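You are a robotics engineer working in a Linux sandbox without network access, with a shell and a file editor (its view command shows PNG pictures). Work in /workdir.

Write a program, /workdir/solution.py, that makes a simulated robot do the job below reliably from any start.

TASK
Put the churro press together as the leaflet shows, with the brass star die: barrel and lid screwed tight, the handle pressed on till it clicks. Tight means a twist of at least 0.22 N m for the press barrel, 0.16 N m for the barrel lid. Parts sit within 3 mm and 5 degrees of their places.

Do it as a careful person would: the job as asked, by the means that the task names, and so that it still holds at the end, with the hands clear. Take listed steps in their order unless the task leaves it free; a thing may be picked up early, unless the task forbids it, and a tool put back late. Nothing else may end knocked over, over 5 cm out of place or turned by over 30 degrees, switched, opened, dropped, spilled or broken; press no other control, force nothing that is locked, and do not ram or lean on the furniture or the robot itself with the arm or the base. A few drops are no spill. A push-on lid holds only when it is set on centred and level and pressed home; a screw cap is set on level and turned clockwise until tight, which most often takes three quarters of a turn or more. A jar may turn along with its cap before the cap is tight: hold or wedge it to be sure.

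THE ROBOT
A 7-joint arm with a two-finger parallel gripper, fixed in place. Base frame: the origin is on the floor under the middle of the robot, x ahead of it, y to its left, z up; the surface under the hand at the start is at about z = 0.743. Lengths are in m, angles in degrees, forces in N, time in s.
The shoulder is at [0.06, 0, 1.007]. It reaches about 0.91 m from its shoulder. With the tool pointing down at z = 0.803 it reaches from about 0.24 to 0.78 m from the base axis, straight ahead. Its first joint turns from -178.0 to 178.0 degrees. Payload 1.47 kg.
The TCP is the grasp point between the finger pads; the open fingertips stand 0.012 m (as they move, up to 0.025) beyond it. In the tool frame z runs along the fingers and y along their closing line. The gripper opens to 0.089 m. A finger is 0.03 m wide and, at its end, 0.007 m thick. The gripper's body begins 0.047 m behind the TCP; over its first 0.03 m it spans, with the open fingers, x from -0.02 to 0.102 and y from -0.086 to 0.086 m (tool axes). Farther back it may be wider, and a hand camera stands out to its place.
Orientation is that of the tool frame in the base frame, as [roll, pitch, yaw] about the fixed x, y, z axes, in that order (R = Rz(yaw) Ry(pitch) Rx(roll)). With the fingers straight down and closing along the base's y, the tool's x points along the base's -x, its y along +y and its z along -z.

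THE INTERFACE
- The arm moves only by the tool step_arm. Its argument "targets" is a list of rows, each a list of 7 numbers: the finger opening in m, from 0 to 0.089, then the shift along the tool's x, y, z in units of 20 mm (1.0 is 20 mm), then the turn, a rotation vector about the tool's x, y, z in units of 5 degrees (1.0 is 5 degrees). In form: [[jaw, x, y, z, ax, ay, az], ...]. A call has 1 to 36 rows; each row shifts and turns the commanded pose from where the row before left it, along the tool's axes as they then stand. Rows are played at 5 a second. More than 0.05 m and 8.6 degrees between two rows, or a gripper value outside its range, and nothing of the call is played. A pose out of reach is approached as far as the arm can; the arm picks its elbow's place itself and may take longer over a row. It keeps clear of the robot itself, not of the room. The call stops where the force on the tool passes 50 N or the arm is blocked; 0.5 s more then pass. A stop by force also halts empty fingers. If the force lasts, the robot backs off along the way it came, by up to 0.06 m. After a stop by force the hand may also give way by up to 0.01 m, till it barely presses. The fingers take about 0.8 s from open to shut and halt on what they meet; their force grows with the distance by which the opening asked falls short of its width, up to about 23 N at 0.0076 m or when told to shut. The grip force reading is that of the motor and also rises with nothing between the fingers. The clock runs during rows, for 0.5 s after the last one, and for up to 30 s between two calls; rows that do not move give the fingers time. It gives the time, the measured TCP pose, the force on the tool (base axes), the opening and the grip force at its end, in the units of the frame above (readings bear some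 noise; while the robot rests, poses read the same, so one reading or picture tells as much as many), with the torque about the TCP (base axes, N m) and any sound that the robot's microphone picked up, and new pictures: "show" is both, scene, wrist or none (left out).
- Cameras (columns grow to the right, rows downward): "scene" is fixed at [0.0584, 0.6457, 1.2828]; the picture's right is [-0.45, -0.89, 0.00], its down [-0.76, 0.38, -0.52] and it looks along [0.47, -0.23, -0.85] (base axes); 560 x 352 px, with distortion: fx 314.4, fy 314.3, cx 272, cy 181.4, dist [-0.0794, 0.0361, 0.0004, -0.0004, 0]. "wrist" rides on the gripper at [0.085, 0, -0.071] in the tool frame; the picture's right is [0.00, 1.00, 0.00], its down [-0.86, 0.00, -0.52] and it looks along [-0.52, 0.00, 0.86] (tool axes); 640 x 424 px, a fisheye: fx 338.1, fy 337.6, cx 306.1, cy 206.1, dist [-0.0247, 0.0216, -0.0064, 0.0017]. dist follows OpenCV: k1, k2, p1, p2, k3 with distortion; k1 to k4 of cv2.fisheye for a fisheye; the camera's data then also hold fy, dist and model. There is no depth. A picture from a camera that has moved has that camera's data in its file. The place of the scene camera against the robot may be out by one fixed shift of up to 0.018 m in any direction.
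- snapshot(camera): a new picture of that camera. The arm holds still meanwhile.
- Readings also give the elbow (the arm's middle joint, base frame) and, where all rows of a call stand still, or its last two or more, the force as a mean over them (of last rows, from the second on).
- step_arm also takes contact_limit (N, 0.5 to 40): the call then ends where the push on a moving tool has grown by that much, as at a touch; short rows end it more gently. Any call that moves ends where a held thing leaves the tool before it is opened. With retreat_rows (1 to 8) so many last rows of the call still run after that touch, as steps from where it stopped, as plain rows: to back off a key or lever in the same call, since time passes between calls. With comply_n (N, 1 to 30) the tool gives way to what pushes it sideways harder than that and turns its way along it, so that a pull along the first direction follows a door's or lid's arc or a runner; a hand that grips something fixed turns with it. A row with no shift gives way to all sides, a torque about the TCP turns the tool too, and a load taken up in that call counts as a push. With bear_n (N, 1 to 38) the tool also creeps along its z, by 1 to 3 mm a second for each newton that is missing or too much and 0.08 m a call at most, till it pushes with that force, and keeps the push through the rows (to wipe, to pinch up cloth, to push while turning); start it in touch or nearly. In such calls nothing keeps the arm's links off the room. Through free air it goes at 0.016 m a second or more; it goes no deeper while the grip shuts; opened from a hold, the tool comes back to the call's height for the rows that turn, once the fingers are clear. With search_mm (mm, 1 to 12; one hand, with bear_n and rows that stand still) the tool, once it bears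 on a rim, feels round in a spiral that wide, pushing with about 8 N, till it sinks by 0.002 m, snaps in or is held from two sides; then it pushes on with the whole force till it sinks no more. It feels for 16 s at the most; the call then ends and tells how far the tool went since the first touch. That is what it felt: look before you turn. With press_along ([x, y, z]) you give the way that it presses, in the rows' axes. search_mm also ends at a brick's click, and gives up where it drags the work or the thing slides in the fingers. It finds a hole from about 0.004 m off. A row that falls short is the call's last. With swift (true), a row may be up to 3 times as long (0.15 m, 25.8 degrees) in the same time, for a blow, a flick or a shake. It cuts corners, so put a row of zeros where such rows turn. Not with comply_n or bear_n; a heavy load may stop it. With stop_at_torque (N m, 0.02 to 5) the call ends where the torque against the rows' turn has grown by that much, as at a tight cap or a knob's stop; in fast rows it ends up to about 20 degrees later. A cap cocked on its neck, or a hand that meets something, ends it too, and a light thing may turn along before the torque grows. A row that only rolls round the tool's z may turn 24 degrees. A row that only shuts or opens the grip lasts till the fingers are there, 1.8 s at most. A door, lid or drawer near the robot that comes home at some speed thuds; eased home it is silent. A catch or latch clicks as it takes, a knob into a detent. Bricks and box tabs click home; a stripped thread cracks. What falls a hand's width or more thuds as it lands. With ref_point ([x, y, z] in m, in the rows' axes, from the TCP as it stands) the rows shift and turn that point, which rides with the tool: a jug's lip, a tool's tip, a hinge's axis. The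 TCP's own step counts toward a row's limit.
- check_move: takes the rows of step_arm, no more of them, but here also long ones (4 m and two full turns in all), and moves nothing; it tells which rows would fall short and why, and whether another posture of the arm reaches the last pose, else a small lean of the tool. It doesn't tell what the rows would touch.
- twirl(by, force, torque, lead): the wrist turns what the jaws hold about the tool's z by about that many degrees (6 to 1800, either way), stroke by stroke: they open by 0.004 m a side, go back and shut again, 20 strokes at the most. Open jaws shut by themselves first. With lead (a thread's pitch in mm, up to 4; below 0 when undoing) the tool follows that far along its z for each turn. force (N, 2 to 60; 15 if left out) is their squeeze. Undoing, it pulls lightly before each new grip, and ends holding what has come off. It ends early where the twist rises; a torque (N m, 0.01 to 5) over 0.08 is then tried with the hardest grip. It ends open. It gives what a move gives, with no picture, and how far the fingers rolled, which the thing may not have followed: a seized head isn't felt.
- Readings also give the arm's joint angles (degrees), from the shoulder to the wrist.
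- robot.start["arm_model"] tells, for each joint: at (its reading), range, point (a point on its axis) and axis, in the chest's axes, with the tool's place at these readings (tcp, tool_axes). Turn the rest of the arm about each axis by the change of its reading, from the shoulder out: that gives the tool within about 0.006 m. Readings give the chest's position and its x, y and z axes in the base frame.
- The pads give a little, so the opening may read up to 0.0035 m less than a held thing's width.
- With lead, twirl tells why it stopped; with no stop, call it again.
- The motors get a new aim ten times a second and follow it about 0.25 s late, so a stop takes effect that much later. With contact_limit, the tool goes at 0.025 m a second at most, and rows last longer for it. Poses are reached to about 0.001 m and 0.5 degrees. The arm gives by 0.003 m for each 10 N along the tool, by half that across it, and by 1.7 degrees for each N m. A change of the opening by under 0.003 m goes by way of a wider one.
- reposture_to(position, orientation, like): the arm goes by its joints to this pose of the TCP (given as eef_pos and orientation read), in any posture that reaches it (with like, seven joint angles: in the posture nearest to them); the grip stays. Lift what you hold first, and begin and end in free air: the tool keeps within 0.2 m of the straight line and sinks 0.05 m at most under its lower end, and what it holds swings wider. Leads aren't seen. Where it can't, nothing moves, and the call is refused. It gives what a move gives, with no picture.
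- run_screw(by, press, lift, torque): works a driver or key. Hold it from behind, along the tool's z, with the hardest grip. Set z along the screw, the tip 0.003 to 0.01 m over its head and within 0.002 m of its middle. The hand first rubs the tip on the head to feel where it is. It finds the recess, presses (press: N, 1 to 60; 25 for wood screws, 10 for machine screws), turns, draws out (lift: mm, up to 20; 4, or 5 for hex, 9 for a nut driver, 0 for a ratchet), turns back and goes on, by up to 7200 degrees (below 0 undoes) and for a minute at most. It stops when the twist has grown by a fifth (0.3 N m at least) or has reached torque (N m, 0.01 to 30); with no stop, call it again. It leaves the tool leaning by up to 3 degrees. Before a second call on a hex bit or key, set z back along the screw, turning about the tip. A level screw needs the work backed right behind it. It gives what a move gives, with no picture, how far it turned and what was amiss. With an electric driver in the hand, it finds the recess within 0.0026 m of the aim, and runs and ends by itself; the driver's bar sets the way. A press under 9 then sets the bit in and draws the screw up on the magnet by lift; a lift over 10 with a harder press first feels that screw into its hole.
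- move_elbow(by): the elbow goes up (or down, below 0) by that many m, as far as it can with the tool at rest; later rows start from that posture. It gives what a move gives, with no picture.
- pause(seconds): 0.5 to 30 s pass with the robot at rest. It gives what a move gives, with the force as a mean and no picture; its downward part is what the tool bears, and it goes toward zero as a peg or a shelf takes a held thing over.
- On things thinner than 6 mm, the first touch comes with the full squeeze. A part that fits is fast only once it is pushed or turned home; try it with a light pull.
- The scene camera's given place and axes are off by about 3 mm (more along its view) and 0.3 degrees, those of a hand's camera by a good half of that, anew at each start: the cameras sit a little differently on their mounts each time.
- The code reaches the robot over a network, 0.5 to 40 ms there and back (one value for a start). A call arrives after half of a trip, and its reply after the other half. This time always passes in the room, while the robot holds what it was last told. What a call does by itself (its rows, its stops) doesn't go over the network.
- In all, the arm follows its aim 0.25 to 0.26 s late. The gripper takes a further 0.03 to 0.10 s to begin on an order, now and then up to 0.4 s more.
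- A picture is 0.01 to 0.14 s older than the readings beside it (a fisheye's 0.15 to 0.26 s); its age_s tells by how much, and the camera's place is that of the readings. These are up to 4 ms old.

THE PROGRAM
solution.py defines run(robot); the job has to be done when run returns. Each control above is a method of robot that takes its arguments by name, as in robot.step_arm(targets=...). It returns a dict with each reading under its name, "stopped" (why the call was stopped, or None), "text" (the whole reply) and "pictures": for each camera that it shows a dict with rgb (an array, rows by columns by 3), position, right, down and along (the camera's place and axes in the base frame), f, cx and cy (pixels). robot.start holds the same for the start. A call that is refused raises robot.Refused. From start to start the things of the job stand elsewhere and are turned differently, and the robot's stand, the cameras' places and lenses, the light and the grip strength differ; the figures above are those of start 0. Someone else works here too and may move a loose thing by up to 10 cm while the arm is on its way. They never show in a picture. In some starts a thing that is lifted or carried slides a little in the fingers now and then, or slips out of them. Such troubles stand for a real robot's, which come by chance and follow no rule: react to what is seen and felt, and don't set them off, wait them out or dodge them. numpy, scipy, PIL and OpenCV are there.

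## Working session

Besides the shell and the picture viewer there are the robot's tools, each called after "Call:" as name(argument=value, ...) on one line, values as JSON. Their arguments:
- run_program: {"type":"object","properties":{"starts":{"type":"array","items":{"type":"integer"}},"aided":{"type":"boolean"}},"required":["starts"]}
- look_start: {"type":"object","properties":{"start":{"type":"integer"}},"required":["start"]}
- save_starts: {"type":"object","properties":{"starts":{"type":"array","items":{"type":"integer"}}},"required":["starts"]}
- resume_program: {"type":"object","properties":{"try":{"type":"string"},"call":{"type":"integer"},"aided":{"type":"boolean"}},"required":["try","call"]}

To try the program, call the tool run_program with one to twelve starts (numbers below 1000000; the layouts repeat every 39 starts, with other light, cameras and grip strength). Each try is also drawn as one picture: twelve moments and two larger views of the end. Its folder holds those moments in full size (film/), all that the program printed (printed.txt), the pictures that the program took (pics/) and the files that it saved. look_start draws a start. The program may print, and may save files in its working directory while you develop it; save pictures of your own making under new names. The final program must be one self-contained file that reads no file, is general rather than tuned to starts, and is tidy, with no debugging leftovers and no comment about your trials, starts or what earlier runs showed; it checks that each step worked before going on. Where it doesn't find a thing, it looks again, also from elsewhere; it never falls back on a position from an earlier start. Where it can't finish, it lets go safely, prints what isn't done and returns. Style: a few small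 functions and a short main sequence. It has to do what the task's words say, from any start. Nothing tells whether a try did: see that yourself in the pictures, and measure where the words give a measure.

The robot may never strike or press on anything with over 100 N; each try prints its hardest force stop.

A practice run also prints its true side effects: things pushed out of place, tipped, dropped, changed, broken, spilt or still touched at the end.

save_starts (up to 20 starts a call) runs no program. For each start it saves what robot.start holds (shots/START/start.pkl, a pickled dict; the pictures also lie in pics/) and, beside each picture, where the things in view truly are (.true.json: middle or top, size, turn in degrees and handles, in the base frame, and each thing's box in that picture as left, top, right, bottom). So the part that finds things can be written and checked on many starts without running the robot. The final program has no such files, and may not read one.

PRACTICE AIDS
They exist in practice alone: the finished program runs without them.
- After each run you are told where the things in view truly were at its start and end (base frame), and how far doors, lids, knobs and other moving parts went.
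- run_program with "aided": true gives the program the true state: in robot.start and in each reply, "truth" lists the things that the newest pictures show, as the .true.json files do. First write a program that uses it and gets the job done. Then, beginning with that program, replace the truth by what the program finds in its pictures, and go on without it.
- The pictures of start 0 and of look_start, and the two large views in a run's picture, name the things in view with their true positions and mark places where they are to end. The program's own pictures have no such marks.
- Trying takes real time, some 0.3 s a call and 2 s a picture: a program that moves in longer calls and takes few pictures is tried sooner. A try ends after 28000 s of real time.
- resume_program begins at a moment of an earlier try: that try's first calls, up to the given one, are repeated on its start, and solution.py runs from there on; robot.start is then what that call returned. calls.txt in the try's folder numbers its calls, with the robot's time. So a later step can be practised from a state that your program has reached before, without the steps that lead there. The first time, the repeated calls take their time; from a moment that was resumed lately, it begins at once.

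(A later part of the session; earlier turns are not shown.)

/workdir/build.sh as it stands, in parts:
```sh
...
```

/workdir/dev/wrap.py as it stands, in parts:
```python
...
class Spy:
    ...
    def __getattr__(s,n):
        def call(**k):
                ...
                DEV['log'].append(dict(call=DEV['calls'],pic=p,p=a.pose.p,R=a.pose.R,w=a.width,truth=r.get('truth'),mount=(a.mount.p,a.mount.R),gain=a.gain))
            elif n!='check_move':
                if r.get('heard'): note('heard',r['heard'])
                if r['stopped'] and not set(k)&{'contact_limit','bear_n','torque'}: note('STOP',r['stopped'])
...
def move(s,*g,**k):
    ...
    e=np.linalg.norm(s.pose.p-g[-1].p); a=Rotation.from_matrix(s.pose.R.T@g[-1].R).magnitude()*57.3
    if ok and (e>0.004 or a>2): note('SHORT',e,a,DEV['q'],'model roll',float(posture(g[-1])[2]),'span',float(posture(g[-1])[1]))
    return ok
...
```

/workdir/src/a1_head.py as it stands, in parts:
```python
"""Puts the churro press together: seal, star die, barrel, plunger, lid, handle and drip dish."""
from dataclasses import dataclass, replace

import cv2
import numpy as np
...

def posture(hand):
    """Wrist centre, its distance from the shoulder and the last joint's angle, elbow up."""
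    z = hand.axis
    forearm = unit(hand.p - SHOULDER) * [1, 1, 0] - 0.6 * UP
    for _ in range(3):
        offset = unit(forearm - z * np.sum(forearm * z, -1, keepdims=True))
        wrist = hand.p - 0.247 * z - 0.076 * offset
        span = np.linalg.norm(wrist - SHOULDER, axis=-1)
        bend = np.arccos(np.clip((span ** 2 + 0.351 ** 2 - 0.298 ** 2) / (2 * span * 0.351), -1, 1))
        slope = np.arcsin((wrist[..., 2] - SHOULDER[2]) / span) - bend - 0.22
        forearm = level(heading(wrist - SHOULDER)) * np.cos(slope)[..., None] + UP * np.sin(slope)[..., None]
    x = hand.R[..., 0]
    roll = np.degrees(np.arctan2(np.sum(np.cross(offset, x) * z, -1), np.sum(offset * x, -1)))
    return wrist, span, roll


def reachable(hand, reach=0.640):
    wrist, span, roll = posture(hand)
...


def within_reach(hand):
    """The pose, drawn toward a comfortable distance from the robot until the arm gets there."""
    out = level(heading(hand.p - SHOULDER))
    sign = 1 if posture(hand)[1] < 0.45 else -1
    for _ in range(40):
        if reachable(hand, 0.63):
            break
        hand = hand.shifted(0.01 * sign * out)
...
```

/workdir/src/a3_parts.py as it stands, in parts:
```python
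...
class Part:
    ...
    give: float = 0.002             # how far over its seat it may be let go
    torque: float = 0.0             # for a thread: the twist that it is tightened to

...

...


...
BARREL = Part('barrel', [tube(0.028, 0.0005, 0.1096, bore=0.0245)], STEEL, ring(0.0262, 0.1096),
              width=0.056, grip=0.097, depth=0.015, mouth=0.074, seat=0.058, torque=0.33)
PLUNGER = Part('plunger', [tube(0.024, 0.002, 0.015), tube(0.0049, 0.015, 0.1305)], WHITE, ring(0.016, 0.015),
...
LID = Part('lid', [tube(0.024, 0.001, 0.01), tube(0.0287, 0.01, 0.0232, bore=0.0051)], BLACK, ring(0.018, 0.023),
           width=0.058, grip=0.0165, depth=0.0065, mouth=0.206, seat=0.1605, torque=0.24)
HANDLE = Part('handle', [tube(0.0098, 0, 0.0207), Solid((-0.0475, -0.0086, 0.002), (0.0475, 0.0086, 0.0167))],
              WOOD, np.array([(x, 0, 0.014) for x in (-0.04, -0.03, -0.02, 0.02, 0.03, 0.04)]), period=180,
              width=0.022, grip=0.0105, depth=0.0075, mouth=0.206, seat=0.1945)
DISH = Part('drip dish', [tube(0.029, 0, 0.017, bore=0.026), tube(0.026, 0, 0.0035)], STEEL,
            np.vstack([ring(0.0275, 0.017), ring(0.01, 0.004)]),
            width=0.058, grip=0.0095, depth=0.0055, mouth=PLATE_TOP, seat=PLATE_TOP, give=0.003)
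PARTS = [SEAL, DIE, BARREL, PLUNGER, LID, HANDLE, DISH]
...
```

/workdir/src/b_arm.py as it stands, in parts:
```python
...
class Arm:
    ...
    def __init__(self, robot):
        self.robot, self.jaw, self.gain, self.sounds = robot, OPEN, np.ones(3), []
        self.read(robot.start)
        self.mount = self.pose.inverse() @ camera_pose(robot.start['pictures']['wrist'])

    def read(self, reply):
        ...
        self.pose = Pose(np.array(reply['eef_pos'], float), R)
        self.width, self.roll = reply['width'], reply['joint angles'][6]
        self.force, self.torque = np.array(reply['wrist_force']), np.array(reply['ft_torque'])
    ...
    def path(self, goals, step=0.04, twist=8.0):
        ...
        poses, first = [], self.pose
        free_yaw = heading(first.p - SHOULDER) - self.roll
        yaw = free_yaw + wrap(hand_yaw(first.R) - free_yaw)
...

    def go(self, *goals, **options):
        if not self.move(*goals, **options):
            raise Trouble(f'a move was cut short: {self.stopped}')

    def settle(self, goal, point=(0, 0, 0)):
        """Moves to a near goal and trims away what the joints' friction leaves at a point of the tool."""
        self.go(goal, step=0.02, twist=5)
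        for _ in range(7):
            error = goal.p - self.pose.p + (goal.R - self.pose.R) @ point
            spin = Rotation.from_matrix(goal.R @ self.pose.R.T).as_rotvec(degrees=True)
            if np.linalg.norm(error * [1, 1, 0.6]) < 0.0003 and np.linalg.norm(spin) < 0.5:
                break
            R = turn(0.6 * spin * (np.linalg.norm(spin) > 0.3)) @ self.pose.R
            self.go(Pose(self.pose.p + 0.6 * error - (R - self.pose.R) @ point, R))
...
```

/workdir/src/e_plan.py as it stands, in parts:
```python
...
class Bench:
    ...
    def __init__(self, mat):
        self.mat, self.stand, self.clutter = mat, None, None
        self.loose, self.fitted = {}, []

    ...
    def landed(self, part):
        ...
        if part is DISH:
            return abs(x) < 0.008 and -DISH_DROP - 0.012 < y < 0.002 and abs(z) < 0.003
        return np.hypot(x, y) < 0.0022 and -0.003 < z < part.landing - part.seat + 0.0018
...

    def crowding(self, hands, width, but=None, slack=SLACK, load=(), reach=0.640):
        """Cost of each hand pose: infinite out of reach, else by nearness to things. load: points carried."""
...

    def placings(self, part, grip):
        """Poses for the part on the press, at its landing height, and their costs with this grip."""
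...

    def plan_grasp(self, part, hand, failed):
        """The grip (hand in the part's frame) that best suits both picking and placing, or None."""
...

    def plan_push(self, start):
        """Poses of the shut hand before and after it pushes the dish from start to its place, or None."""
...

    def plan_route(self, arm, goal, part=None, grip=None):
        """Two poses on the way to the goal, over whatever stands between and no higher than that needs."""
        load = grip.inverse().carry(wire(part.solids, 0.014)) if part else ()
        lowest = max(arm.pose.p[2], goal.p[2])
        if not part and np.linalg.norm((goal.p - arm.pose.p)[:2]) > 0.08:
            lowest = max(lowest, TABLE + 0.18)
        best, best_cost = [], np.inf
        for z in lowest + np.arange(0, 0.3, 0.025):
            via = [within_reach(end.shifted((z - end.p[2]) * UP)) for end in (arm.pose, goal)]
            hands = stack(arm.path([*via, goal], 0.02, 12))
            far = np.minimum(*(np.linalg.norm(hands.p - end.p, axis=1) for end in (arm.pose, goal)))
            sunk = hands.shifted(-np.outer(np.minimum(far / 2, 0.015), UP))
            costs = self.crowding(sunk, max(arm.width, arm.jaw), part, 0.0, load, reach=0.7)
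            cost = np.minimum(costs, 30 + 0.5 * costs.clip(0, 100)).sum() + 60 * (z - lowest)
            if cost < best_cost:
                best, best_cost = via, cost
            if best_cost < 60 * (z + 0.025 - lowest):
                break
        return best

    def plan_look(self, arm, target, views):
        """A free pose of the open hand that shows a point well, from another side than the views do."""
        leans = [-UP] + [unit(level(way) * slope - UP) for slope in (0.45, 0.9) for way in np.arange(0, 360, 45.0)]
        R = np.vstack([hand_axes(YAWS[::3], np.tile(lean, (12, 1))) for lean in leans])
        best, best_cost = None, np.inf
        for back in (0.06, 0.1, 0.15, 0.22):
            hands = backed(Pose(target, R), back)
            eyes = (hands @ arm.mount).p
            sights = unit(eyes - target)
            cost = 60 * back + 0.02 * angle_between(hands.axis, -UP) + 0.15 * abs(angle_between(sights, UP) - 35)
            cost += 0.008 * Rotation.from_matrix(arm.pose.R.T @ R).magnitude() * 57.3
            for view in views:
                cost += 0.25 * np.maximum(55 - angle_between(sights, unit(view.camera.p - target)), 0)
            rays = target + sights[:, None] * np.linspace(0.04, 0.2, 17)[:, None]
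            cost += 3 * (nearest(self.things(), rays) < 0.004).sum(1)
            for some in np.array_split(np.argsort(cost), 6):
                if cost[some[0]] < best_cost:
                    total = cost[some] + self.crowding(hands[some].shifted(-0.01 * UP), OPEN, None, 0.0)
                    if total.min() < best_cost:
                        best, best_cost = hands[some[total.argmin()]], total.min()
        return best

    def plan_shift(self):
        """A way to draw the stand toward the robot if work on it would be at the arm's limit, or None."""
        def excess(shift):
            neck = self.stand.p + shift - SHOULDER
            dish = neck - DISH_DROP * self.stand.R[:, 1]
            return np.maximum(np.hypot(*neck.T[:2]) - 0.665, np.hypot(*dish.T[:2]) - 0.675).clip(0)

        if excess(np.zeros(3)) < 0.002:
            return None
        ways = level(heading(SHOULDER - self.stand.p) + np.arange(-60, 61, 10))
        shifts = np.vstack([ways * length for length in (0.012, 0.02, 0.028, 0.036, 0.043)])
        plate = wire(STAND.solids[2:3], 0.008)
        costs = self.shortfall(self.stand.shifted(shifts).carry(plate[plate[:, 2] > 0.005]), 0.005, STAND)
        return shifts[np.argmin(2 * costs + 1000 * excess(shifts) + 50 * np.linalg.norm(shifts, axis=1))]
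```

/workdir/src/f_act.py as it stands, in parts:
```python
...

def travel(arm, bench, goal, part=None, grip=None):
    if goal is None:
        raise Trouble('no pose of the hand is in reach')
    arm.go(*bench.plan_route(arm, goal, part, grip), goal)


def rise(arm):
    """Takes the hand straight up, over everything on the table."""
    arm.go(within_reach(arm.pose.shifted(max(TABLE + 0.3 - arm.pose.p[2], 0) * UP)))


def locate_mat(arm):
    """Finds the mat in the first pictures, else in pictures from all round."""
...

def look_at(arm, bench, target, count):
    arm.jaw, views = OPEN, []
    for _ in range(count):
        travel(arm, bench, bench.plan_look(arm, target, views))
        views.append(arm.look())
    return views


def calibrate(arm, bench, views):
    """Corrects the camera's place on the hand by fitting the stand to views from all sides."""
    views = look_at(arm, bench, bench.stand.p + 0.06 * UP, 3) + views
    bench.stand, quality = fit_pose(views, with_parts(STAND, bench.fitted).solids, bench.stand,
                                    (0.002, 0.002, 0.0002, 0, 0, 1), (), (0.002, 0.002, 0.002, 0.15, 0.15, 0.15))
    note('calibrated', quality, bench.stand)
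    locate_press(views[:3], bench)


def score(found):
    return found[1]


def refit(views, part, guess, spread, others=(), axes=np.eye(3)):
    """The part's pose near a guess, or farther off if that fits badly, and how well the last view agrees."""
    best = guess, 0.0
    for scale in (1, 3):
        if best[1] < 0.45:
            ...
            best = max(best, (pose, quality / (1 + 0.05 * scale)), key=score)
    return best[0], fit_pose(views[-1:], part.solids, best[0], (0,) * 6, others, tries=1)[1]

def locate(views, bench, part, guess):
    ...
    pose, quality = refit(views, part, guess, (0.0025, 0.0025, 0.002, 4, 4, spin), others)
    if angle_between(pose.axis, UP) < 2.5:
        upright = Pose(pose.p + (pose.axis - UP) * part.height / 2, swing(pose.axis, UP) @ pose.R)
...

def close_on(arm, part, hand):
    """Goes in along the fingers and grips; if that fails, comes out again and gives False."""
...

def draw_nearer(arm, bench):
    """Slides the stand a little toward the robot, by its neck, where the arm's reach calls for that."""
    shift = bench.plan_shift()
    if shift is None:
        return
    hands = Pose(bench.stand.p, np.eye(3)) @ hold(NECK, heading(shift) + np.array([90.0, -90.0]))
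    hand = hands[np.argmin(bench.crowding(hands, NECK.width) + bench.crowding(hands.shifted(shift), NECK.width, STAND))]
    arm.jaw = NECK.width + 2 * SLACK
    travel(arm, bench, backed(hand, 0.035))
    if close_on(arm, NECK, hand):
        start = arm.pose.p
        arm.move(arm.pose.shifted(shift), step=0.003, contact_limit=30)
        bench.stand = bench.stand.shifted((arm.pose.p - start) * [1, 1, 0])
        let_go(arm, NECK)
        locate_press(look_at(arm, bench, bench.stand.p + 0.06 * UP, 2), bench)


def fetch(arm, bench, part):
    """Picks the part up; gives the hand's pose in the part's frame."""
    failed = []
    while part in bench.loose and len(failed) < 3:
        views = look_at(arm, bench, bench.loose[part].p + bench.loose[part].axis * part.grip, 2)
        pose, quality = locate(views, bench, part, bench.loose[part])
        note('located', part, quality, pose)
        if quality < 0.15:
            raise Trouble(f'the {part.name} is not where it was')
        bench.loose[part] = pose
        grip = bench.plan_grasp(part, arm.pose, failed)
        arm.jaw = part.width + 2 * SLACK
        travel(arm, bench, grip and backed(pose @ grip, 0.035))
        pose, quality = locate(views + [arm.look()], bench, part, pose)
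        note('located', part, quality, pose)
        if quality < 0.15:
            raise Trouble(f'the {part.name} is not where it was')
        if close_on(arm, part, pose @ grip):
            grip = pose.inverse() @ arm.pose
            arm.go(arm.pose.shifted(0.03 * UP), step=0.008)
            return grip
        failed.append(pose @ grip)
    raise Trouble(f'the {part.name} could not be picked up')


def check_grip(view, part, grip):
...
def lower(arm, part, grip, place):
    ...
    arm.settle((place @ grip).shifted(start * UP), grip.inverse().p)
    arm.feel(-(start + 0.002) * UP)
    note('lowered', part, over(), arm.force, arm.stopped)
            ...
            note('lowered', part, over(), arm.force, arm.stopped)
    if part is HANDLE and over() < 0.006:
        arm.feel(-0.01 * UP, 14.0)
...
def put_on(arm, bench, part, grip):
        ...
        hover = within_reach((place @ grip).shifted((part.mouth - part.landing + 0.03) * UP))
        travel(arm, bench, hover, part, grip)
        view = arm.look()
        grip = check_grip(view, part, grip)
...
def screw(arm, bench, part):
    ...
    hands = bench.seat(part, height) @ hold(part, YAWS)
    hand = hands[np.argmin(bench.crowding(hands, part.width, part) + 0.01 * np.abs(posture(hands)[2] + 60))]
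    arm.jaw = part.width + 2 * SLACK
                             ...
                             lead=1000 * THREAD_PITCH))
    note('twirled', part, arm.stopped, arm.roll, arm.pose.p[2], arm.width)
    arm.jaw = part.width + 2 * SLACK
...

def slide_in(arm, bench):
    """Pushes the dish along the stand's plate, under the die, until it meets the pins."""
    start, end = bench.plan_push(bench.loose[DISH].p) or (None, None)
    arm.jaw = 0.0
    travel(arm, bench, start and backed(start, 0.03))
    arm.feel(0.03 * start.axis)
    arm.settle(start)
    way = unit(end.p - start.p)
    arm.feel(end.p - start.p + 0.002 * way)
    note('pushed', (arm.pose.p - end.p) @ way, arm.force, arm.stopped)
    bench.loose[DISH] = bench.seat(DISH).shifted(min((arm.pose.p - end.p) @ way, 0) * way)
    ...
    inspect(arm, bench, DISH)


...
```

```bash
cd /workdir && cat >> dev/ds.py <<'EOF'
def views_of(run):
    L=pickle.load(open(run+'/log.pkl','rb')); F=sorted(glob.glob(run+'/pics/*_wrist.png'))[1:]; V={}
    for l,f in zip(L,F):
        v=View(dict(l['pic'],rgb=cv2.imread(f)[:,:,::-1].copy()),Pose(l['p'],l['R']),Pose(*l['mount']),l['w'],l['gain']); v.l=l; v.f=f
        v.T={t['name']:t for t in l['truth'] or []}; V[l['call']]=v
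    return V
EOF
cat > tmp/u1.py <<'EOF'
exec(open('dev/ds.py').read())
V=views_of('runs/018_start30')
for c,v in V.items():
    if c>460: print(c,v.T.get('wooden handle',{}).get('yaw'),v.hand.p,round(float(angle_between(v.hand.axis,-UP))),round(float(hand_yaw(v.hand.R))),round(float(heading(v.hand.axis))))
ims=[]
for c in [c for c in V if 424<c<475]:
    v=V[c]; t=v.T['wooden handle']; P=Pose(np.array(t['centre'])-0.0103*UP,turn(t['yaw']*UP))
    ims.append(overlay(v,HANDLE.solids,P,gap=0.008))
montage(ims[:6],'tmp/m0.png',3)
EOF
python tmp/u1.py; sed -n '/located drip/,$p' runs/018_start30/notes.txt | cut -c1-150
```

```text
469 -91.0 [0.6227 0.1837 1.0182] 0 -90 -162
472 -91.0 [0.6227 0.1835 1.0175] 0 150 -4
476 -91.0 [0.3633 0.3652 1.1211] 17 0 0
479 -91.0 [0.5242 0.3635 1.1115] 29 0 0
482 -91.0 [0.4472 0.214  1.1126] 24 0 0
485 -91.0 [0.3618 0.0669 1.1213] 17 0 1
488 -91.0 [0.525  0.0652 1.1115] 29 0 -1
491 -91.0 [0.3433 0.0343 0.8115] 0 0 0
494 -91.0 [0.3438 0.0356 0.8111] 0 120 75
497 -91.0 [0.3509 0.0391 0.8028] 10 20 -150
519 -91.0 [0.5435 0.189  0.8071] 14 129 -51
531 -91.0 [0.5298 0.1683 0.8248] 24 120 45
534 -91.0 [0.5296 0.1685 0.8265] 24 -30 45
546 -91.0 [0.6248 0.2255 0.8119] 42 60 -90
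549 -110.0 [0.5816 0.181  0.818 ] 42 150 0
494 660s located drip dish 0.6372 [0.3433 0.0340 0.7426 t4.5 y0.0] err(0.6 0.0 0.1) T t5 y-90.0
494 660s plan drip dish 2.6 14
497 666s located drip dish 0.5352 [0.3433 0.0341 0.7427 t4.7 y0.0] err(0.6 0.1 0.1) T t5 y-90.0
514 682s reached drip dish (-1.1 0.4 -0.6)
515 683s gripped drip dish 0.0579
519 690s held drip dish 0.5474 [0.5472 0.1845 0.7826 t0.1 y108.6] err(0.2 -0.5 0.1) T t0 y19.0 (-0.8 -0.2 0.7)
519 690s press 0.3916 [0.6242 0.1840 0.7430 t0.0 y-91.3] err(1.2 -0.6) y-91.0
526 700s lowered drip dish 0.0019 (-0.4 -0.2 0.4) row 3: contact
531 706s truth drip dish [0.547, 0.185, 0.791] -> [0.547, 0.187, 0.763] tilt 0
534 712s press 0.469 [0.6235 0.1840 0.7430 t0.0 y-91.1] err(0.5 -0.6) y-91.0
534 712s inspect drip dish 0.6471 [0.5467 0.1872 0.7548 t0.0 y108.7] err(-0.3 0.2 0.3) T t0 y19.0
534 712s push 4.4 44
542 740s pushed 0.002403 (0.4 -0.1 -0.8) row 29: contact
546 749s truth drip dish [0.547, 0.187, 0.763] -> [0.624, 0.184, 0.763] tilt 0
547 756s SHORT 0.0052 0.3152 [78.4, 41.8, -67.2, 134.6, -48.9, -22.9, -65.0] model roll -45.91 span 0.3879
549 756s press 0.3966 [0.6238 0.1836 0.7430 t0.0 y-90.5] err(0.8 -0.9) y-91.0
549 756s inspect drip dish 0.3863 [0.6241 0.1842 0.7545 t0.0 y-91.1] err(0.1 0.2 -0.0) T t0 y10.0
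550 767s end cpu 81.38
```

View /workdir/tmp/m0.png

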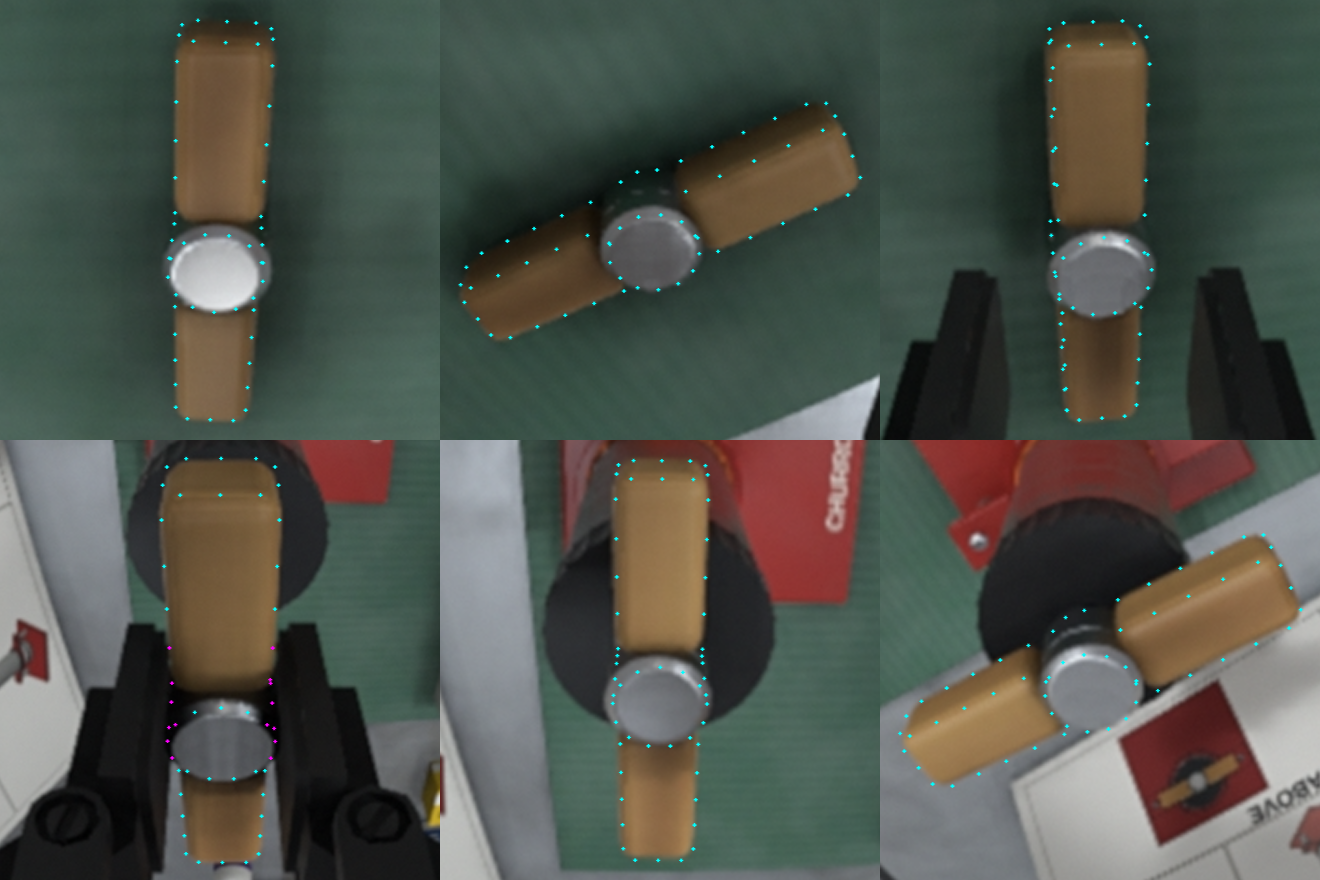

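```bash
cd /workdir && python - <<'EOF'
import sys; sys.path.insert(0,'/workdir/tmp')
from ed import *
func('a1_head.py','posture','''
def posture(hand):
    """With the elbow up: the wrist centre, the forearm's direction and the last joint's angle."""
    z = hand.axis
    forearm = unit(unit((hand.p - SHOULDER) * [1, 1, 0]) - 0.6 * UP)
    for _ in range(3):
        offset = unit(forearm - z * np.sum(forearm * z, -1, keepdims=True))
        offset = offset * np.sign(np.cross(z, offset) * np.cross(forearm, UP)).sum(-1, keepdims=True).clip(-1, 1)
        wrist = hand.p - 0.247 * z - 0.076 * offset
        span = np.linalg.norm(wrist - SHOULDER, axis=-1)
        bend = np.arccos(np.clip((span ** 2 + 0.351 ** 2 - 0.298 ** 2) / (2 * span * 0.351), -1, 1))
        slope = np.arcsin((wrist[..., 2] - SHOULDER[2]) / span) - bend - 0.22
        forearm = level(heading(wrist - SHOULDER)) * np.cos(slope)[..., None] + UP * np.sin(slope)[..., None]
    x = hand.R[..., 0]
    roll = np.degrees(np.arctan2(np.sum(np.cross(offset, x) * z, -1), np.sum(offset * x, -1)))
    return wrist, forearm, roll
''')
sub('a1_head.py',"offset = offset * np.sign(np.cross(z, offset) * np.cross(forearm, UP)).sum(-1, keepdims=True).clip(-1, 1)","offset = offset * np.copysign(1, np.sum(np.cross(z, offset) * np.cross(hand.p - SHOULDER, UP), -1))[..., None]")
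func('a1_head.py','reachable','''
def stretch(hand):
    """How far the arm would have to stretch past its comfortable range; below 0: fold past it."""
    arm = posture(hand)[0] - SHOULDER
    return (np.linalg.norm(arm, axis=-1) - 0.63).clip(0) - (0.14 - np.hypot(arm[..., 0], arm[..., 1])).clip(0)


def reachable(hand):
    return (np.abs(stretch(hand)) < 0.01) & (np.abs(posture(hand)[2]) < 150)
''')
func('a1_head.py','within_reach','''
def within_reach(hand):
    """The pose, drawn toward a comfortable distance from the robot."""
    for _ in range(4):
        hand = hand.shifted(-stretch(hand) * level(heading(hand.p - SHOULDER)))
    return hand
''')
EOF
cat > tmp/u2.py <<'EOF'
exec(open('dev/ds.py').read())
import re
R=[]
for run in RUNS:
    for l in pickle.load(open(run+'/log.pkl','rb'))['log']:
        h=Pose(l['p'],l['R']); R.append((wrap(posture(h)[2]-l['q'][6]),l['q'][2],l['q'][5],l['q'][1]))
R=np.array(R); print(np.percentile(abs(R[:,0]),[50,90,99,100]), np.percentile(abs(R[:,1]),[50,90,99,100]))
h=Pose(np.array([0.5816,0.181,0.818]),hand_axes(150.,unit(level(0.)*0.9-UP))); print(posture(h))
m=pickle.load(open('shots/0/start.pkl','rb'))['arm_model']; print([ (j['range']) for j in m['joints']] if 'joints' in m else m)
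EOF
python tmp/u2.py
```

```text
[ 6.8813 19.1968 41.129  49.4176] [ 25.05   55.27  127.632 146.8  ]
(array([0.3651, 0.213 , 0.9555]), array([ 0.297 ,  0.2074, -0.9321]), np.float64(-174.90667842173508))
{'at': [62.56, -10.45, 0.86, 122.3, 0.17, 68.15, -116.64], 'range': [[-175.0, 175.0], [-116.0, 118.0], [-175.0, 175.0], [-3.0, 181.0], [-175.0, 175.0], [-95.0, 178.0], [-175.0, 175.0]], 'point': [[0.06, 0.0, 0.0], [0.06, 0.0, 0.0], [0.0355, -0.0472, 0.2881], [0.0586, -0.001, 0.2977], [0.2139, 0.309, 0.2421], [0.2139, 0.309, 0.2421], [0.248, 0.3769, 0.1451]], 'axis': [[0.0, 0.0, 1.0], [-0.8875, 0.4608, 0.0], [-0.0836, -0.161, 0.9834], [-0.8942, 0.4476, -0.0027], [0.4163, 0.8296, -0.3722], [-0.8938, 0.4486, 0.0], [0.0, 0.0, -1.0]], 'slides': [False, False, False, False, False, False, False], 'tcp': [0.248, 0.3769, -0.0047], 'tool_axes': [[-1.0, 0.0001, 0.0], [0.0001, 1.0, 0.0], [0.0, 0.0, -1.0]]}
```

```bash
cd /workdir && python - <<'EOF'
import sys; sys.path.insert(0,'/workdir/tmp')
from ed import *
# ---- arm
func('b_arm.py','move','''
    def rows(self, goals, step, twist):
        poses = stack([self.pose, *self.path(goals, step, twist)])
        steps = poses[:-1].inverse() @ poses[1:]
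        spins = Rotation.from_matrix(steps.R).as_rotvec(degrees=True)
        return np.column_stack([np.full(len(spins), self.jaw), steps.p / 0.02, spins / 5]).tolist()

    def can_follow(self, goals):
        return not self.robot.check_move(targets=self.rows(goals, 0.15, 24)[:36])['stopped']

    def move(self, *goals, step=0.04, twist=8.0, **options):
        """True if the hand got to the last goal without a stop."""
        rows = self.rows(goals, step, twist)
        rows += [[self.jaw] + [0.0] * 6] * (len(rows) > 3 and not options)
        return all(self.read(self.robot.step_arm(targets=rows[first:first + 36], **options))
                   for first in range(0, len(rows), 36))
''')
func('b_arm.py','go','''
    def go(self, *goals, **options):
        if not self.move(*goals, **options) or np.linalg.norm(goals[-1].p - self.pose.p) > 0.015:
            raise Trouble(f'a move fell short: {self.stopped}')

    def unwind(self):
        """Brings the elbow back over the arm if it has swung far aside; the hand has to be high and clear."""
        if abs(self.joints[2]) > 60:
            bearing = heading(self.pose.p - SHOULDER)
            self.read(self.robot.reposture_to(
                position=[*(SHOULDER + 0.35 * level(bearing))[:2], 1.15], orientation=[180.0, 0.0, float(bearing)],
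                like=[float(bearing), -15.0, 0.0, 100.0, 0.0, 95.0, 0.0]))
''')
sub('b_arm.py',"self.width, self.roll = reply['width'], reply['joint angles'][6]","self.width, self.joints = reply['width'], reply['joint angles']")
sub('b_arm.py',"- self.roll","- self.joints[6]")
sub('f_act.py',"arm.roll,","arm.joints[6],")
func('b_arm.py','feel','''
    def feel(self, by, limit=4.0, step=0.003):
        """Moves slowly until the hand meets something; True if it did."""
        return not self.move(self.pose.shifted(by), step=step, contact_limit=limit)
''')
# ---- parts
sub('a3_parts.py',"    torque: float = 0.0 ","    wobble: float = 2.5             # a tilt that pictures do not tell from upright\n    torque: float = 0.0 ")
sub('a3_parts.py',"width=0.022, grip=0.0105, depth=0.0075, mouth=0.206, seat=0.1945)","width=0.022, grip=0.0105, depth=0.0075, mouth=0.206, seat=0.1945, wobble=10)")
sub('a3_parts.py',"mouth=PLATE_TOP, seat=PLATE_TOP, give=0.003","mouth=0.012, seat=0.012, give=0.003")
sub('a3_parts.py',"torque=0.33","torque=0.36"); sub('a3_parts.py',"torque=0.24","torque=0.27")
sub('f_act.py',"angle_between(pose.axis, UP) < 2.5","angle_between(pose.axis, UP) < part.wobble")
# ---- planner
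sub('e_plan.py',"        self.loose, self.fitted = {}, []","        self.loose, self.fitted, self.barred = {}, [], []\n        self.entry = 0.0        # the dish is slid in from this far aside of the stand's front")
func('e_plan.py','crowding','''
    def crowding(self, hands, width, but=None, slack=SLACK, load=(), spare=0.0):
        """Cost of each hand pose by nearness to things. load: points carried; spare: room wished on top."""
        links = fingers(width, slack)
        groups = [(wire(links[:2], 0.011), 0.004), (wire(links[2:], 0.02), 0.007), (wire(HAND_BODY, 0.03), 0.012),
                  (np.reshape(load, (-1, 3)), 0.008)]
        wrists, forearms, _ = posture(hands)
        arms = [(wrists - along * forearms)[:, None] + np.vstack([ring(0.045, -0.03, 5), -0.06 * UP])
                for along in (0, 0.08, 0.16)]
        points = np.hstack([hands.carry(np.vstack([g[0] for g in groups])), *arms])
        margins = np.concatenate([np.full(len(points), margin) for points, margin in groups] + [[0.025] * 18])
        return self.shortfall(points, margins + np.reshape(spare, (-1, 1)), but)

    def cost(self, hands, *sizes, **options):
        """The crowding of poses to stop in; infinite out of reach, and higher where a try has failed."""
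        costs, good = np.full(len(hands.p), np.inf), reachable(hands)
        if good.any():
            costs[good] = self.crowding(hands[good], *sizes, **options)
        for bad in self.barred:
            alike = (np.abs(hands.R[..., 1] @ bad.R[:, 1]) > 0.93) & (hands.axis @ bad.axis > 0.97)
            costs += 25 * (alike & (np.linalg.norm(hands.p - bad.p, axis=1) < 0.05))
        return costs
''')
func('e_plan.py','placings','''
    def spot(self, part):
        """Where the part is set down."""
        ahead = self.stand.R @ level(self.entry - 90) * DISH_DROP * (part is DISH)
        return self.seat(part, part.landing).shifted(ahead)

    def placings(self, part, grip):
        """Poses for the part on that spot, and their costs with this grip."""
        yaws = np.array([0.0, 180.0]) if part.period else YAWS
        poses = self.spot(part) @ Pose(np.zeros((len(yaws), 3)), turn(np.outer(yaws, UP)))
        return poses, sum(self.cost((poses @ grip).shifted(rise * UP), part.width, part)
                          for rise in (part.give, part.mouth - part.landing + 0.008))
''')
func('e_plan.py','plan_grasp','''
    def plan_grasp(self, part, hand):
        """The grip (hand in the part's frame) that best suits both picking and placing."""
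        best, best_cost = None, np.inf
        for cost, grips in holds(part):
            if cost >= best_cost:
                break
            hands = self.loose[part] @ grips
            cost = cost + self.cost(hands, part.width, part)
            if cost.min() >= best_cost:
                continue
            cost += self.placings(part, grips[0])[1].min() + 0.004 * angle_between(hands.R[..., 0], hand.R[:, 0])
            cost += 0.5 * self.cost(backed(hands, 0.035), part.width, part)
            cost += 0.5 * self.cost(hands.shifted(0.02 * UP), part.width, part)
            if cost.min() < best_cost:
                best, best_cost = grips[cost.argmin()], cost.min()
        note('plan', part, round(best_cost, 1), best and round(float(angle_between(best.axis, -UP))))
        if best is None:
            raise Trouble(f'the {part.name} is out of reach')
        return best
''')
func('e_plan.py','plan_push','''
    def plan_push(self, start, bound=np.inf):
        """The cost of pushing the dish from start to its place with the shut hand, and the hand before and after."""
        tips, way = wire(fingers(0.0)[:2], 0.004), unit((self.stand.p - start) * [1, 1, 0])
        sides, yaws = (v.ravel() for v in np.meshgrid(np.arange(-90, 91, 15), np.arange(0, 360, 15)))
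        best = bound, None, None
        for lean in range(20, 63, 6):
            along = level(heading(way) + sides) * np.sin(np.radians(lean)) - UP * np.cos(np.radians(lean))
            R = hand_axes(heading(way) + yaws, along)
            points = Pose(np.zeros(3), R).carry(tips)
            low = points[..., 2].min(1)
            lead = np.where(points[..., 2] < low[:, None] + 0.012, points @ way, -1)
            weights = np.exp((lead - lead.max(1, keepdims=True)) / 0.0005)
            weights /= weights.sum(1, keepdims=True)
            touch = (points * weights[..., None]).sum(1)
            breadth = np.sqrt((((points - touch[:, None]) @ np.cross(UP, way)) ** 2 * weights).sum(1))
            touch[:, 2] = low
            ends = Pose(self.seat(DISH).p - DISH.width / 2 * way + 0.003 * UP - touch, R)
            starts = ends.shifted((start - self.stand.p) * [1, 1, 0] - 0.006 * way)
            cost = 0.15 * lean + 0.01 * np.abs(sides) + 1000 * (0.004 - breadth).clip(0)
            for hands in (ends, starts):
                cost[cost < best[0]] += self.cost(hands[cost < best[0]], 0.0, DISH, 0.0)
            if cost.min() < best[0]:
                best = cost.min(), starts[cost.argmin()], ends[cost.argmin()]
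        return best

    def plan_entry(self):
        """Chooses the side from which the dish is slid in, as near the front as the arm can manage."""
        best, best_cost = 0.0, np.inf
        for self.entry in (0.0, 20.0, -20.0, 38.0, -38.0):
            detour = 0.2 * abs(self.entry)
            if detour + 6 < best_cost:
                cost, start, _ = self.plan_push(self.spot(DISH).p, best_cost - detour)
                best, best_cost = (self.entry, cost + detour) if start else (best, best_cost)
        note('entry', best, best_cost)
        self.entry = best
''')
func('e_plan.py','plan_route','''
    def plan_route(self, arm, goal, part=None, grip=None):
        """Poses that lead to the goal over whatever stands between, no higher than that needs, or None."""
        load = grip.inverse().carry(wire(part.solids, 0.014)) if part else ()
        ends, lowest = (arm.pose, goal), max(arm.pose.p[2], goal.p[2])
        if not part and np.linalg.norm((goal.p - arm.pose.p)[:2]) > 0.1:
            lowest = max(lowest, TABLE + 0.18)
        ways = [[UP] + [end.axis / end.axis[2]] * int(-0.97 < end.axis[2] < -0.3) for end in ends]
        best, best_cost = None, np.inf
        for rise, *ups in product(np.arange(0, 0.31, 0.03), *ways):
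            if 100 * rise >= best_cost:
                break
            via = [within_reach(end.shifted((lowest + rise - end.p[2]) * up)) for end, up in zip(ends, ups)]
            hands = stack(arm.path([*via, goal], 0.02, 12))
            far = np.minimum(*(np.linalg.norm(hands.p - end.p, axis=1) for end in ends))
            costs = self.crowding(hands, max(arm.width, arm.jaw), part, 0.0, load, np.minimum(far / 4, 0.015))
            cost = costs.max() + 0.1 * costs.sum() + 100 * rise
            if cost < best_cost:
                best, best_cost = [*via, goal], cost
        note('route', best_cost) if best_cost > 25 else None
        return best if best_cost < 80 else None
''')
func('e_plan.py','plan_look','''
    def plan_look(self, arm, target, views):
        """A free pose of the open hand that shows a point well, from another side than the views do."""
        leans = [-UP] + [unit(level(way) * slope - UP) for slope in (0.35, 0.7) for way in np.arange(0, 360, 45.0)]
        R = np.vstack([hand_axes(YAWS[::3], np.tile(lean, (12, 1))) for lean in leans])
        best, best_cost = arm.pose, np.inf
        for aside, back in ((0, 0.07), (0, 0.11), (0.05, 0.11), (0.05, 0.16), (0.08, 0.24)):
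            hands = Pose(target + R @ [aside, 0, -back], R)
            sights = unit((hands @ arm.mount).p - target)
            cost = 60 * back + 0.05 * angle_between(hands.axis, -UP) + 0.15 * abs(angle_between(sights, UP) - 35)
            cost += 0.5 * Rotation.from_matrix(arm.pose.R.T @ R).magnitude()
            cost += 0.3 * (25 - angle_between(hands.axis, posture(hands)[1])).clip(0)
            for view in views:
                cost += 0.25 * (55 - angle_between(sights, unit(view.camera.p - target))).clip(0)
            rays = target + sights[:, None] * np.linspace(0.04, 0.2, 17)[:, None]
            cost += 3 * (nearest(self.things(), rays) < 0.004).sum(1)
            for some in np.array_split(np.argsort(cost), 8):
                if cost[some[0]] < best_cost:
                    total = cost[some] + self.cost(hands[some], OPEN, slack=0.0, spare=0.015)
                    if total.min() < best_cost:
                        best, best_cost = hands[some[total.argmin()]], total.min()
        return best
''')
func('e_plan.py','plan_shift','''
    def plan_shift(self):
        """A pose close by for the stand, if work on it would be at the arm's limit where it is, or None."""
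        def strain(stands):
            neck = stands.p - SHOULDER
            aside = np.abs(wrap(heading(-stands.R[..., 1]) - heading(neck)))
            limit = np.interp(aside, [0, 40, 90], [0.58, 0.62, 0.665])
            return 1000 * (np.hypot(neck[..., 0], neck[..., 1]) - limit).clip(0)

        if strain(self.stand) < 3:
            return None
        ways, lengths, turns = (v.ravel() for v in np.meshgrid(
            heading(SHOULDER - self.stand.p) + np.arange(-60, 61, 12), np.arange(0.01, 0.043, 0.008), [0, -11, 11, -22, 22]))
        plate = STAND.solids[2]
        middles = self.stand.carry(plate.centre[None] * [1, 1, 0]) + level(ways) * lengths[:, None]
        R = turn(np.outer(turns, UP)) @ self.stand.R
        stands = Pose(middles - R @ (plate.centre * [1, 1, 0]), R)
        rim = wire([plate], 0.008)
        costs = 2 * self.shortfall(stands.carry(rim[rim[:, 2] > 0.005]), 0.005, STAND)
        return stands[np.argmin(costs + strain(stands) + 50 * lengths + 0.15 * np.abs(turns))]
''')
sub('e_plan.py','''            return abs(x) < 0.008 and -DISH_DROP - 0.012 < y < 0.002 and abs(z) < 0.003''','''            return abs(x) < max(0.004, -1.1 * y) and np.hypot(x, y) < DISH_DROP + 0.012 and abs(z) < 0.003''')
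sub('a1_head.py',"from dataclasses import dataclass, replace\n","from dataclasses import dataclass, replace\nfrom itertools import product\n")
# ---- actions
func('f_act.py','travel','''
def travel(arm, bench, goal, part=None, grip=None):
    """Takes the hand to the goal; if there is no way there, bars the goal and gives False."""
    route = bench.plan_route(arm, goal, part, grip)
    if not (route and arm.can_follow(route)):
        note('barred', bool(route), arm.joints)
        bench.barred.append(goal)
        return False
    arm.go(*route)
    return True
''')
func('f_act.py','rise','''
def rise(arm):
    """Draws the hand back along its fingers, then up over everything on the table."""
    back = within_reach(backed(arm.pose, np.clip(TABLE + 0.3 - arm.pose.p[2], 0, 0.1)))
    arm.go(back, within_reach(back.shifted(max(TABLE + 0.34 - back.p[2], 0) * UP)), step=0.025)
''')
sub('f_act.py',"    rise(arm)\n    arm.jaw, views, out","    rise(arm)\n    arm.unwind()\n    arm.jaw, views, out")
func('f_act.py','look_at','''
def look_at(arm, bench, target, count):
    """Views of a point from so many sides."""
    arm.jaw, views = OPEN, []
    for _ in range(count + 4):
        if travel(arm, bench, bench.plan_look(arm, target, views)):
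            views.append(arm.look())
        if len(views) == count:
            return views
    raise Trouble('there is no way to a good view')
''')
func('f_act.py','calibrate','''
def calibrate(arm, bench, views):
    """Corrects the camera's place on the hand by fitting the stand to views from all sides."""
    views, before = look_at(arm, bench, bench.stand.p + 0.06 * UP, 3) + views, replace(arm.mount)
    stand, _ = fit_pose(views, STAND.solids, bench.stand, (0.002, 0.002, 0.0002, 0, 0, 1),
                        mount_spread=(0.002, 0.002, 0.002, 0.15, 0.15, 0.15))
    note('calibrated', stand, [round(float(agreement(view, STAND, stand)), 2) for view in views])
    if min(agreement(view, STAND, stand) for view in views) < 0.25:
        arm.mount = before
        raise Trouble('the stand is not where it was')
    bench.stand, arm.calibrated = stand, True


def agreement(view, part, pose, others=()):
    """The share of the part's outline that lies on edges in the view."""
    return fit_pose([view], part.solids, pose, (0,) * 6, others, tries=1)[1]
''')
sub('f_act.py',"fit_pose(views[-1:], part.solids, best[0], (0,) * 6, others, tries=1)[1]","agreement(views[-1], part, best[0], others)")
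sub('b_arm.py',"        self.read(robot.start)\n","        self.calibrated = False\n        self.read(robot.start)\n")
func('f_act.py','close_on','''
def close_on(arm, bench, part, hand):
    """Goes in along the fingers and grips; if that fails, comes out again, bars the pose and gives False."""
    arm.settle(backed(hand, 0.035))
    outside = arm.pose
    if not arm.feel(0.034 * hand.axis):
        arm.settle(hand)
    note('reached', part, (hand.p - arm.pose.p) @ hand.R)
    if (hand.p - arm.pose.p) @ hand.axis < 0.0025:
        arm.grip(0.0)
        note('gripped', part, arm.width)
        if abs(arm.width - part.width) < 0.004:
            return True
    arm.grip(part.width + 2 * SLACK)
    arm.go(outside, step=0.01)
    bench.barred.append(hand)
    return False
''')
func('f_act.py','draw_nearer','''
def draw_nearer(arm, bench):
    """Slides the stand a little toward the robot, by its neck, where the arm's reach calls for that."""
    goal = bench.plan_shift()
    note('shift', goal)
    if goal is None:
        return
    yaws = heading(bench.stand.local(goal.p)) + np.array([90.0, -90.0])
    grips = hold(NECK, yaws)
    grip = grips[np.argmin(sum(bench.cost(stand @ grips, NECK.width, STAND) for stand in (bench.stand, goal)))]
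    arm.jaw = NECK.width + 2 * SLACK
    if travel(arm, bench, backed(bench.stand @ grip, 0.035)) and close_on(arm, bench, NECK, bench.stand @ grip):
        arm.move(goal @ grip, step=0.003, twist=1.5, contact_limit=30)
        bench.stand = Pose(arm.pose.p * [1, 1, 0] + TABLE * UP, goal.R)
        let_go(arm, NECK)
        locate_press(look_at(arm, bench, bench.stand.p + 0.06 * UP, 2), bench)
''')
func('f_act.py','fetch','''
def fetch(arm, bench, part):
    """Picks the part up; gives the hand's pose in the part's frame."""
    def relocate():
        bench.loose[part], quality = locate(views, bench, part, bench.loose[part])
        note('located', part, quality, bench.loose[part])
        if quality < 0.15:
            raise Trouble(f'the {part.name} is not where it was')

    if part not in bench.loose:
        raise Trouble(f'the {part.name} is not in sight')
    for _ in range(4):
        views = look_at(arm, bench, bench.loose[part].p + bench.loose[part].axis * part.grip, 2)
        relocate()
        grip = bench.plan_grasp(part, arm.pose)
        arm.jaw = part.width + 2 * SLACK
        if travel(arm, bench, backed(bench.loose[part] @ grip, 0.035)):
            views.append(arm.look())
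            relocate()
            if close_on(arm, bench, part, bench.loose[part] @ grip):
                grip = bench.loose[part].inverse() @ arm.pose
                arm.go(arm.pose.shifted(0.03 * UP), step=0.008)
                return grip
    raise Trouble(f'the {part.name} could not be picked up')
''')
sub('f_act.py',"        travel(arm, bench, hover, part, grip)\n","        if not travel(arm, bench, hover, part, grip):\n            continue\n")
sub('f_act.py','''    travel(arm, bench, backed(hand, 0.035))
    if not close_on(arm, part, hand):''','''    if not (travel(arm, bench, backed(hand, 0.035)) and close_on(arm, bench, part, hand)):''')
sub('f_act.py',"np.argmin(bench.crowding(hands, part.width, part)","np.argmin(bench.cost(hands, part.width, part)")
sub('f_act.py',"    if part is HANDLE and over() < 0.006:","    if part is HANDLE and over() < 0.006 and not arm.sounds:")
sub('f_act.py',"    arm.feel(-(start + 0.002) * UP)","    arm.sounds = []\n    arm.feel(-(start + 0.002) * UP)")
func('f_act.py','slide_in','''
def slide_in(arm, bench):
    """Pushes the dish along the stand's plate, under the die, until it meets the pins."""
    arm.jaw = 0.0
    for _ in range(4):
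        cost, start, end = bench.plan_push(bench.loose[DISH].p)
        note('push', cost, start and float(angle_between(start.axis, -UP)))
        if start and travel(arm, bench, backed(start, 0.03)):
            break
    else:
        raise Trouble('there is no way to push the drip dish in')
    way = unit(end.p - start.p)
    arm.settle(backed(start, 0.03))
    if not arm.feel(0.029 * start.axis):
        arm.settle(start)
        if not arm.feel(end.p - start.p - 0.004 * way):
            arm.feel(0.009 * way, 3.0, 0.001)
        bench.loose[DISH] = bench.seat(DISH).shifted(min((arm.pose.p - end.p) @ way, 0) * way)
    note('pushed', (arm.pose.p - end.p) @ way, arm.force, arm.stopped, arm.joints)
    arm.go(start, backed(start, 0.03), step=0.012)
    inspect(arm, bench, DISH)
''')
sub('f_act.py','''    if not bench.landed(part):
        put_on''','''    if not bench.landed(part):
        if part is DISH:
            bench.plan_entry()
        put_on''')
sub('f_act.py','''            if not attempt:
''','''            if not arm.calibrated:
''')
sub('f_act.py',"for attempt in range(4):\n        try","for attempt in range(5):\n        try")
sub('/workdir/dev/wrap.py',"'span',float(posture(g[-1])[1]))","'stretch',float(stretch(g[-1])))")
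sub('/workdir/dev/wrap.py',"(e>0.004 or a>2)","(e>0.007 or a>2)")
sub('/workdir/dev/wrap.py',"            elif n!='check_move':\n","            elif n=='check_move':\n                if r['stopped']: DEV['f'].write('\\n  check: '+str(r['stopped'])[:300])\n            else:\n                if n=='reposture_to': note('reposture',DEV['q'],r['joint angles'])\n                if abs(r['joint angles'][2])>80 and abs(DEV.get('q',[0]*7)[2])<=80: note('ELBOW',r['joint angles'])\n")
EOF
cat > tmp/u3.py <<'EOF'
exec(open('dev/ds.py').read())
import time
mat=Pose(np.array([0.46,0.42,TABLE]),turn(45*UP))
for r in ([0.5,0.58,0.62],[0.60,0.64,0.665])[int(sys.argv[1])]:
  out=''
  for f in (0,20,40,60,90,130,180):
    B=Bench(mat); B.clutter=np.ones((10,401,281)); B.fitted=PARTS[:-1]
    B.stand=Pose(SHOULDER*[1,1,0]+r*level(50.)+TABLE*UP,turn((50+f+90)*UP)); t=time.time()
    B.plan_entry(); c,s,e=B.plan_push(B.spot(DISH).p)
    out+=' | f%d e%d c%.0f l%s'%(f,B.entry,min(c,999),s and round(float(angle_between(s.axis,-UP))))
  print(r,out,'%.0fs'%(time.time()-t),flush=True)
EOF
(python tmp/u3.py 0 > tmp/o0 2>&1 &  python tmp/u3.py 1 > tmp/o1 2>&1; wait); cat tmp/o0 tmp/o1
```

```text
0.5  | f0 e0 c11 l32 | f20 e0 c11 l32 | f40 e0 c10 l26 | f60 e0 c7 l44 | f90 e0 c7 l44 | f130 e0 c7 l44 | f180 e0 c7 l44 3s
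0.58  | f0 e-20 c17 l56 | f20 e0 c13 l62 | f40 e0 c11 l32 | f60 e0 c11 l50 | f90 e0 c7 l44 | f130 e0 c7 l44 | f180 e0 c7 l44 3s
0.62  | f0 e20 c21 l26 | f20 e20 c13 l56 | f40 e0 c12 l62 | f60 e0 c11 l50 | f90 e0 c7 l44 | f130 e0 c7 l44 | f180 e0 c7 l44 3s
0.6  | f0 e-20 c17 l56 | f20 e0 c13 l62 | f40 e0 c11 l32 | f60 e0 c11 l50 | f90 e0 c7 l44 | f130 e0 c7 l44 | f180 e0 c7 l44 3s
0.64  | f0 e-38 c23 l50 | f20 e20 c13 l56 | f40 e0 c13 l56 | f60 e0 c11 l32 | f90 e0 c7 l44 | f130 e0 c7 l44 | f180 e0 c7 l44 3s
0.665  | f0 e38 c23 l50 | f20 e20 c17 l56 | f40 e0 c13 l62 | f60 e0 c11 l32 | f90 e0 c7 l44 | f130 e0 c7 l44 | f180 e0 c7 l44 3s
```

```bash
cd /workdir && ./build.sh && cat > tmp/sum.sh <<'EOF'
#!/bin/bash
# brief of a batch
for d in /workdir/runs/$1_*; do echo "== $(basename $d) $(tail -1 $d/notes.txt | cut -c1-40)"; grep -E "${2:-TROUBLE|STOP|SHORT|barred|route|ELBOW|CRASH|Error|check:|searched|reposture|heard [^s]}" $d/notes.txt | cut -c1-${3:-170} | head -${4:-14}; done
EOF
chmod +x tmp/sum.sh
```

```text
1309 solution.py
```

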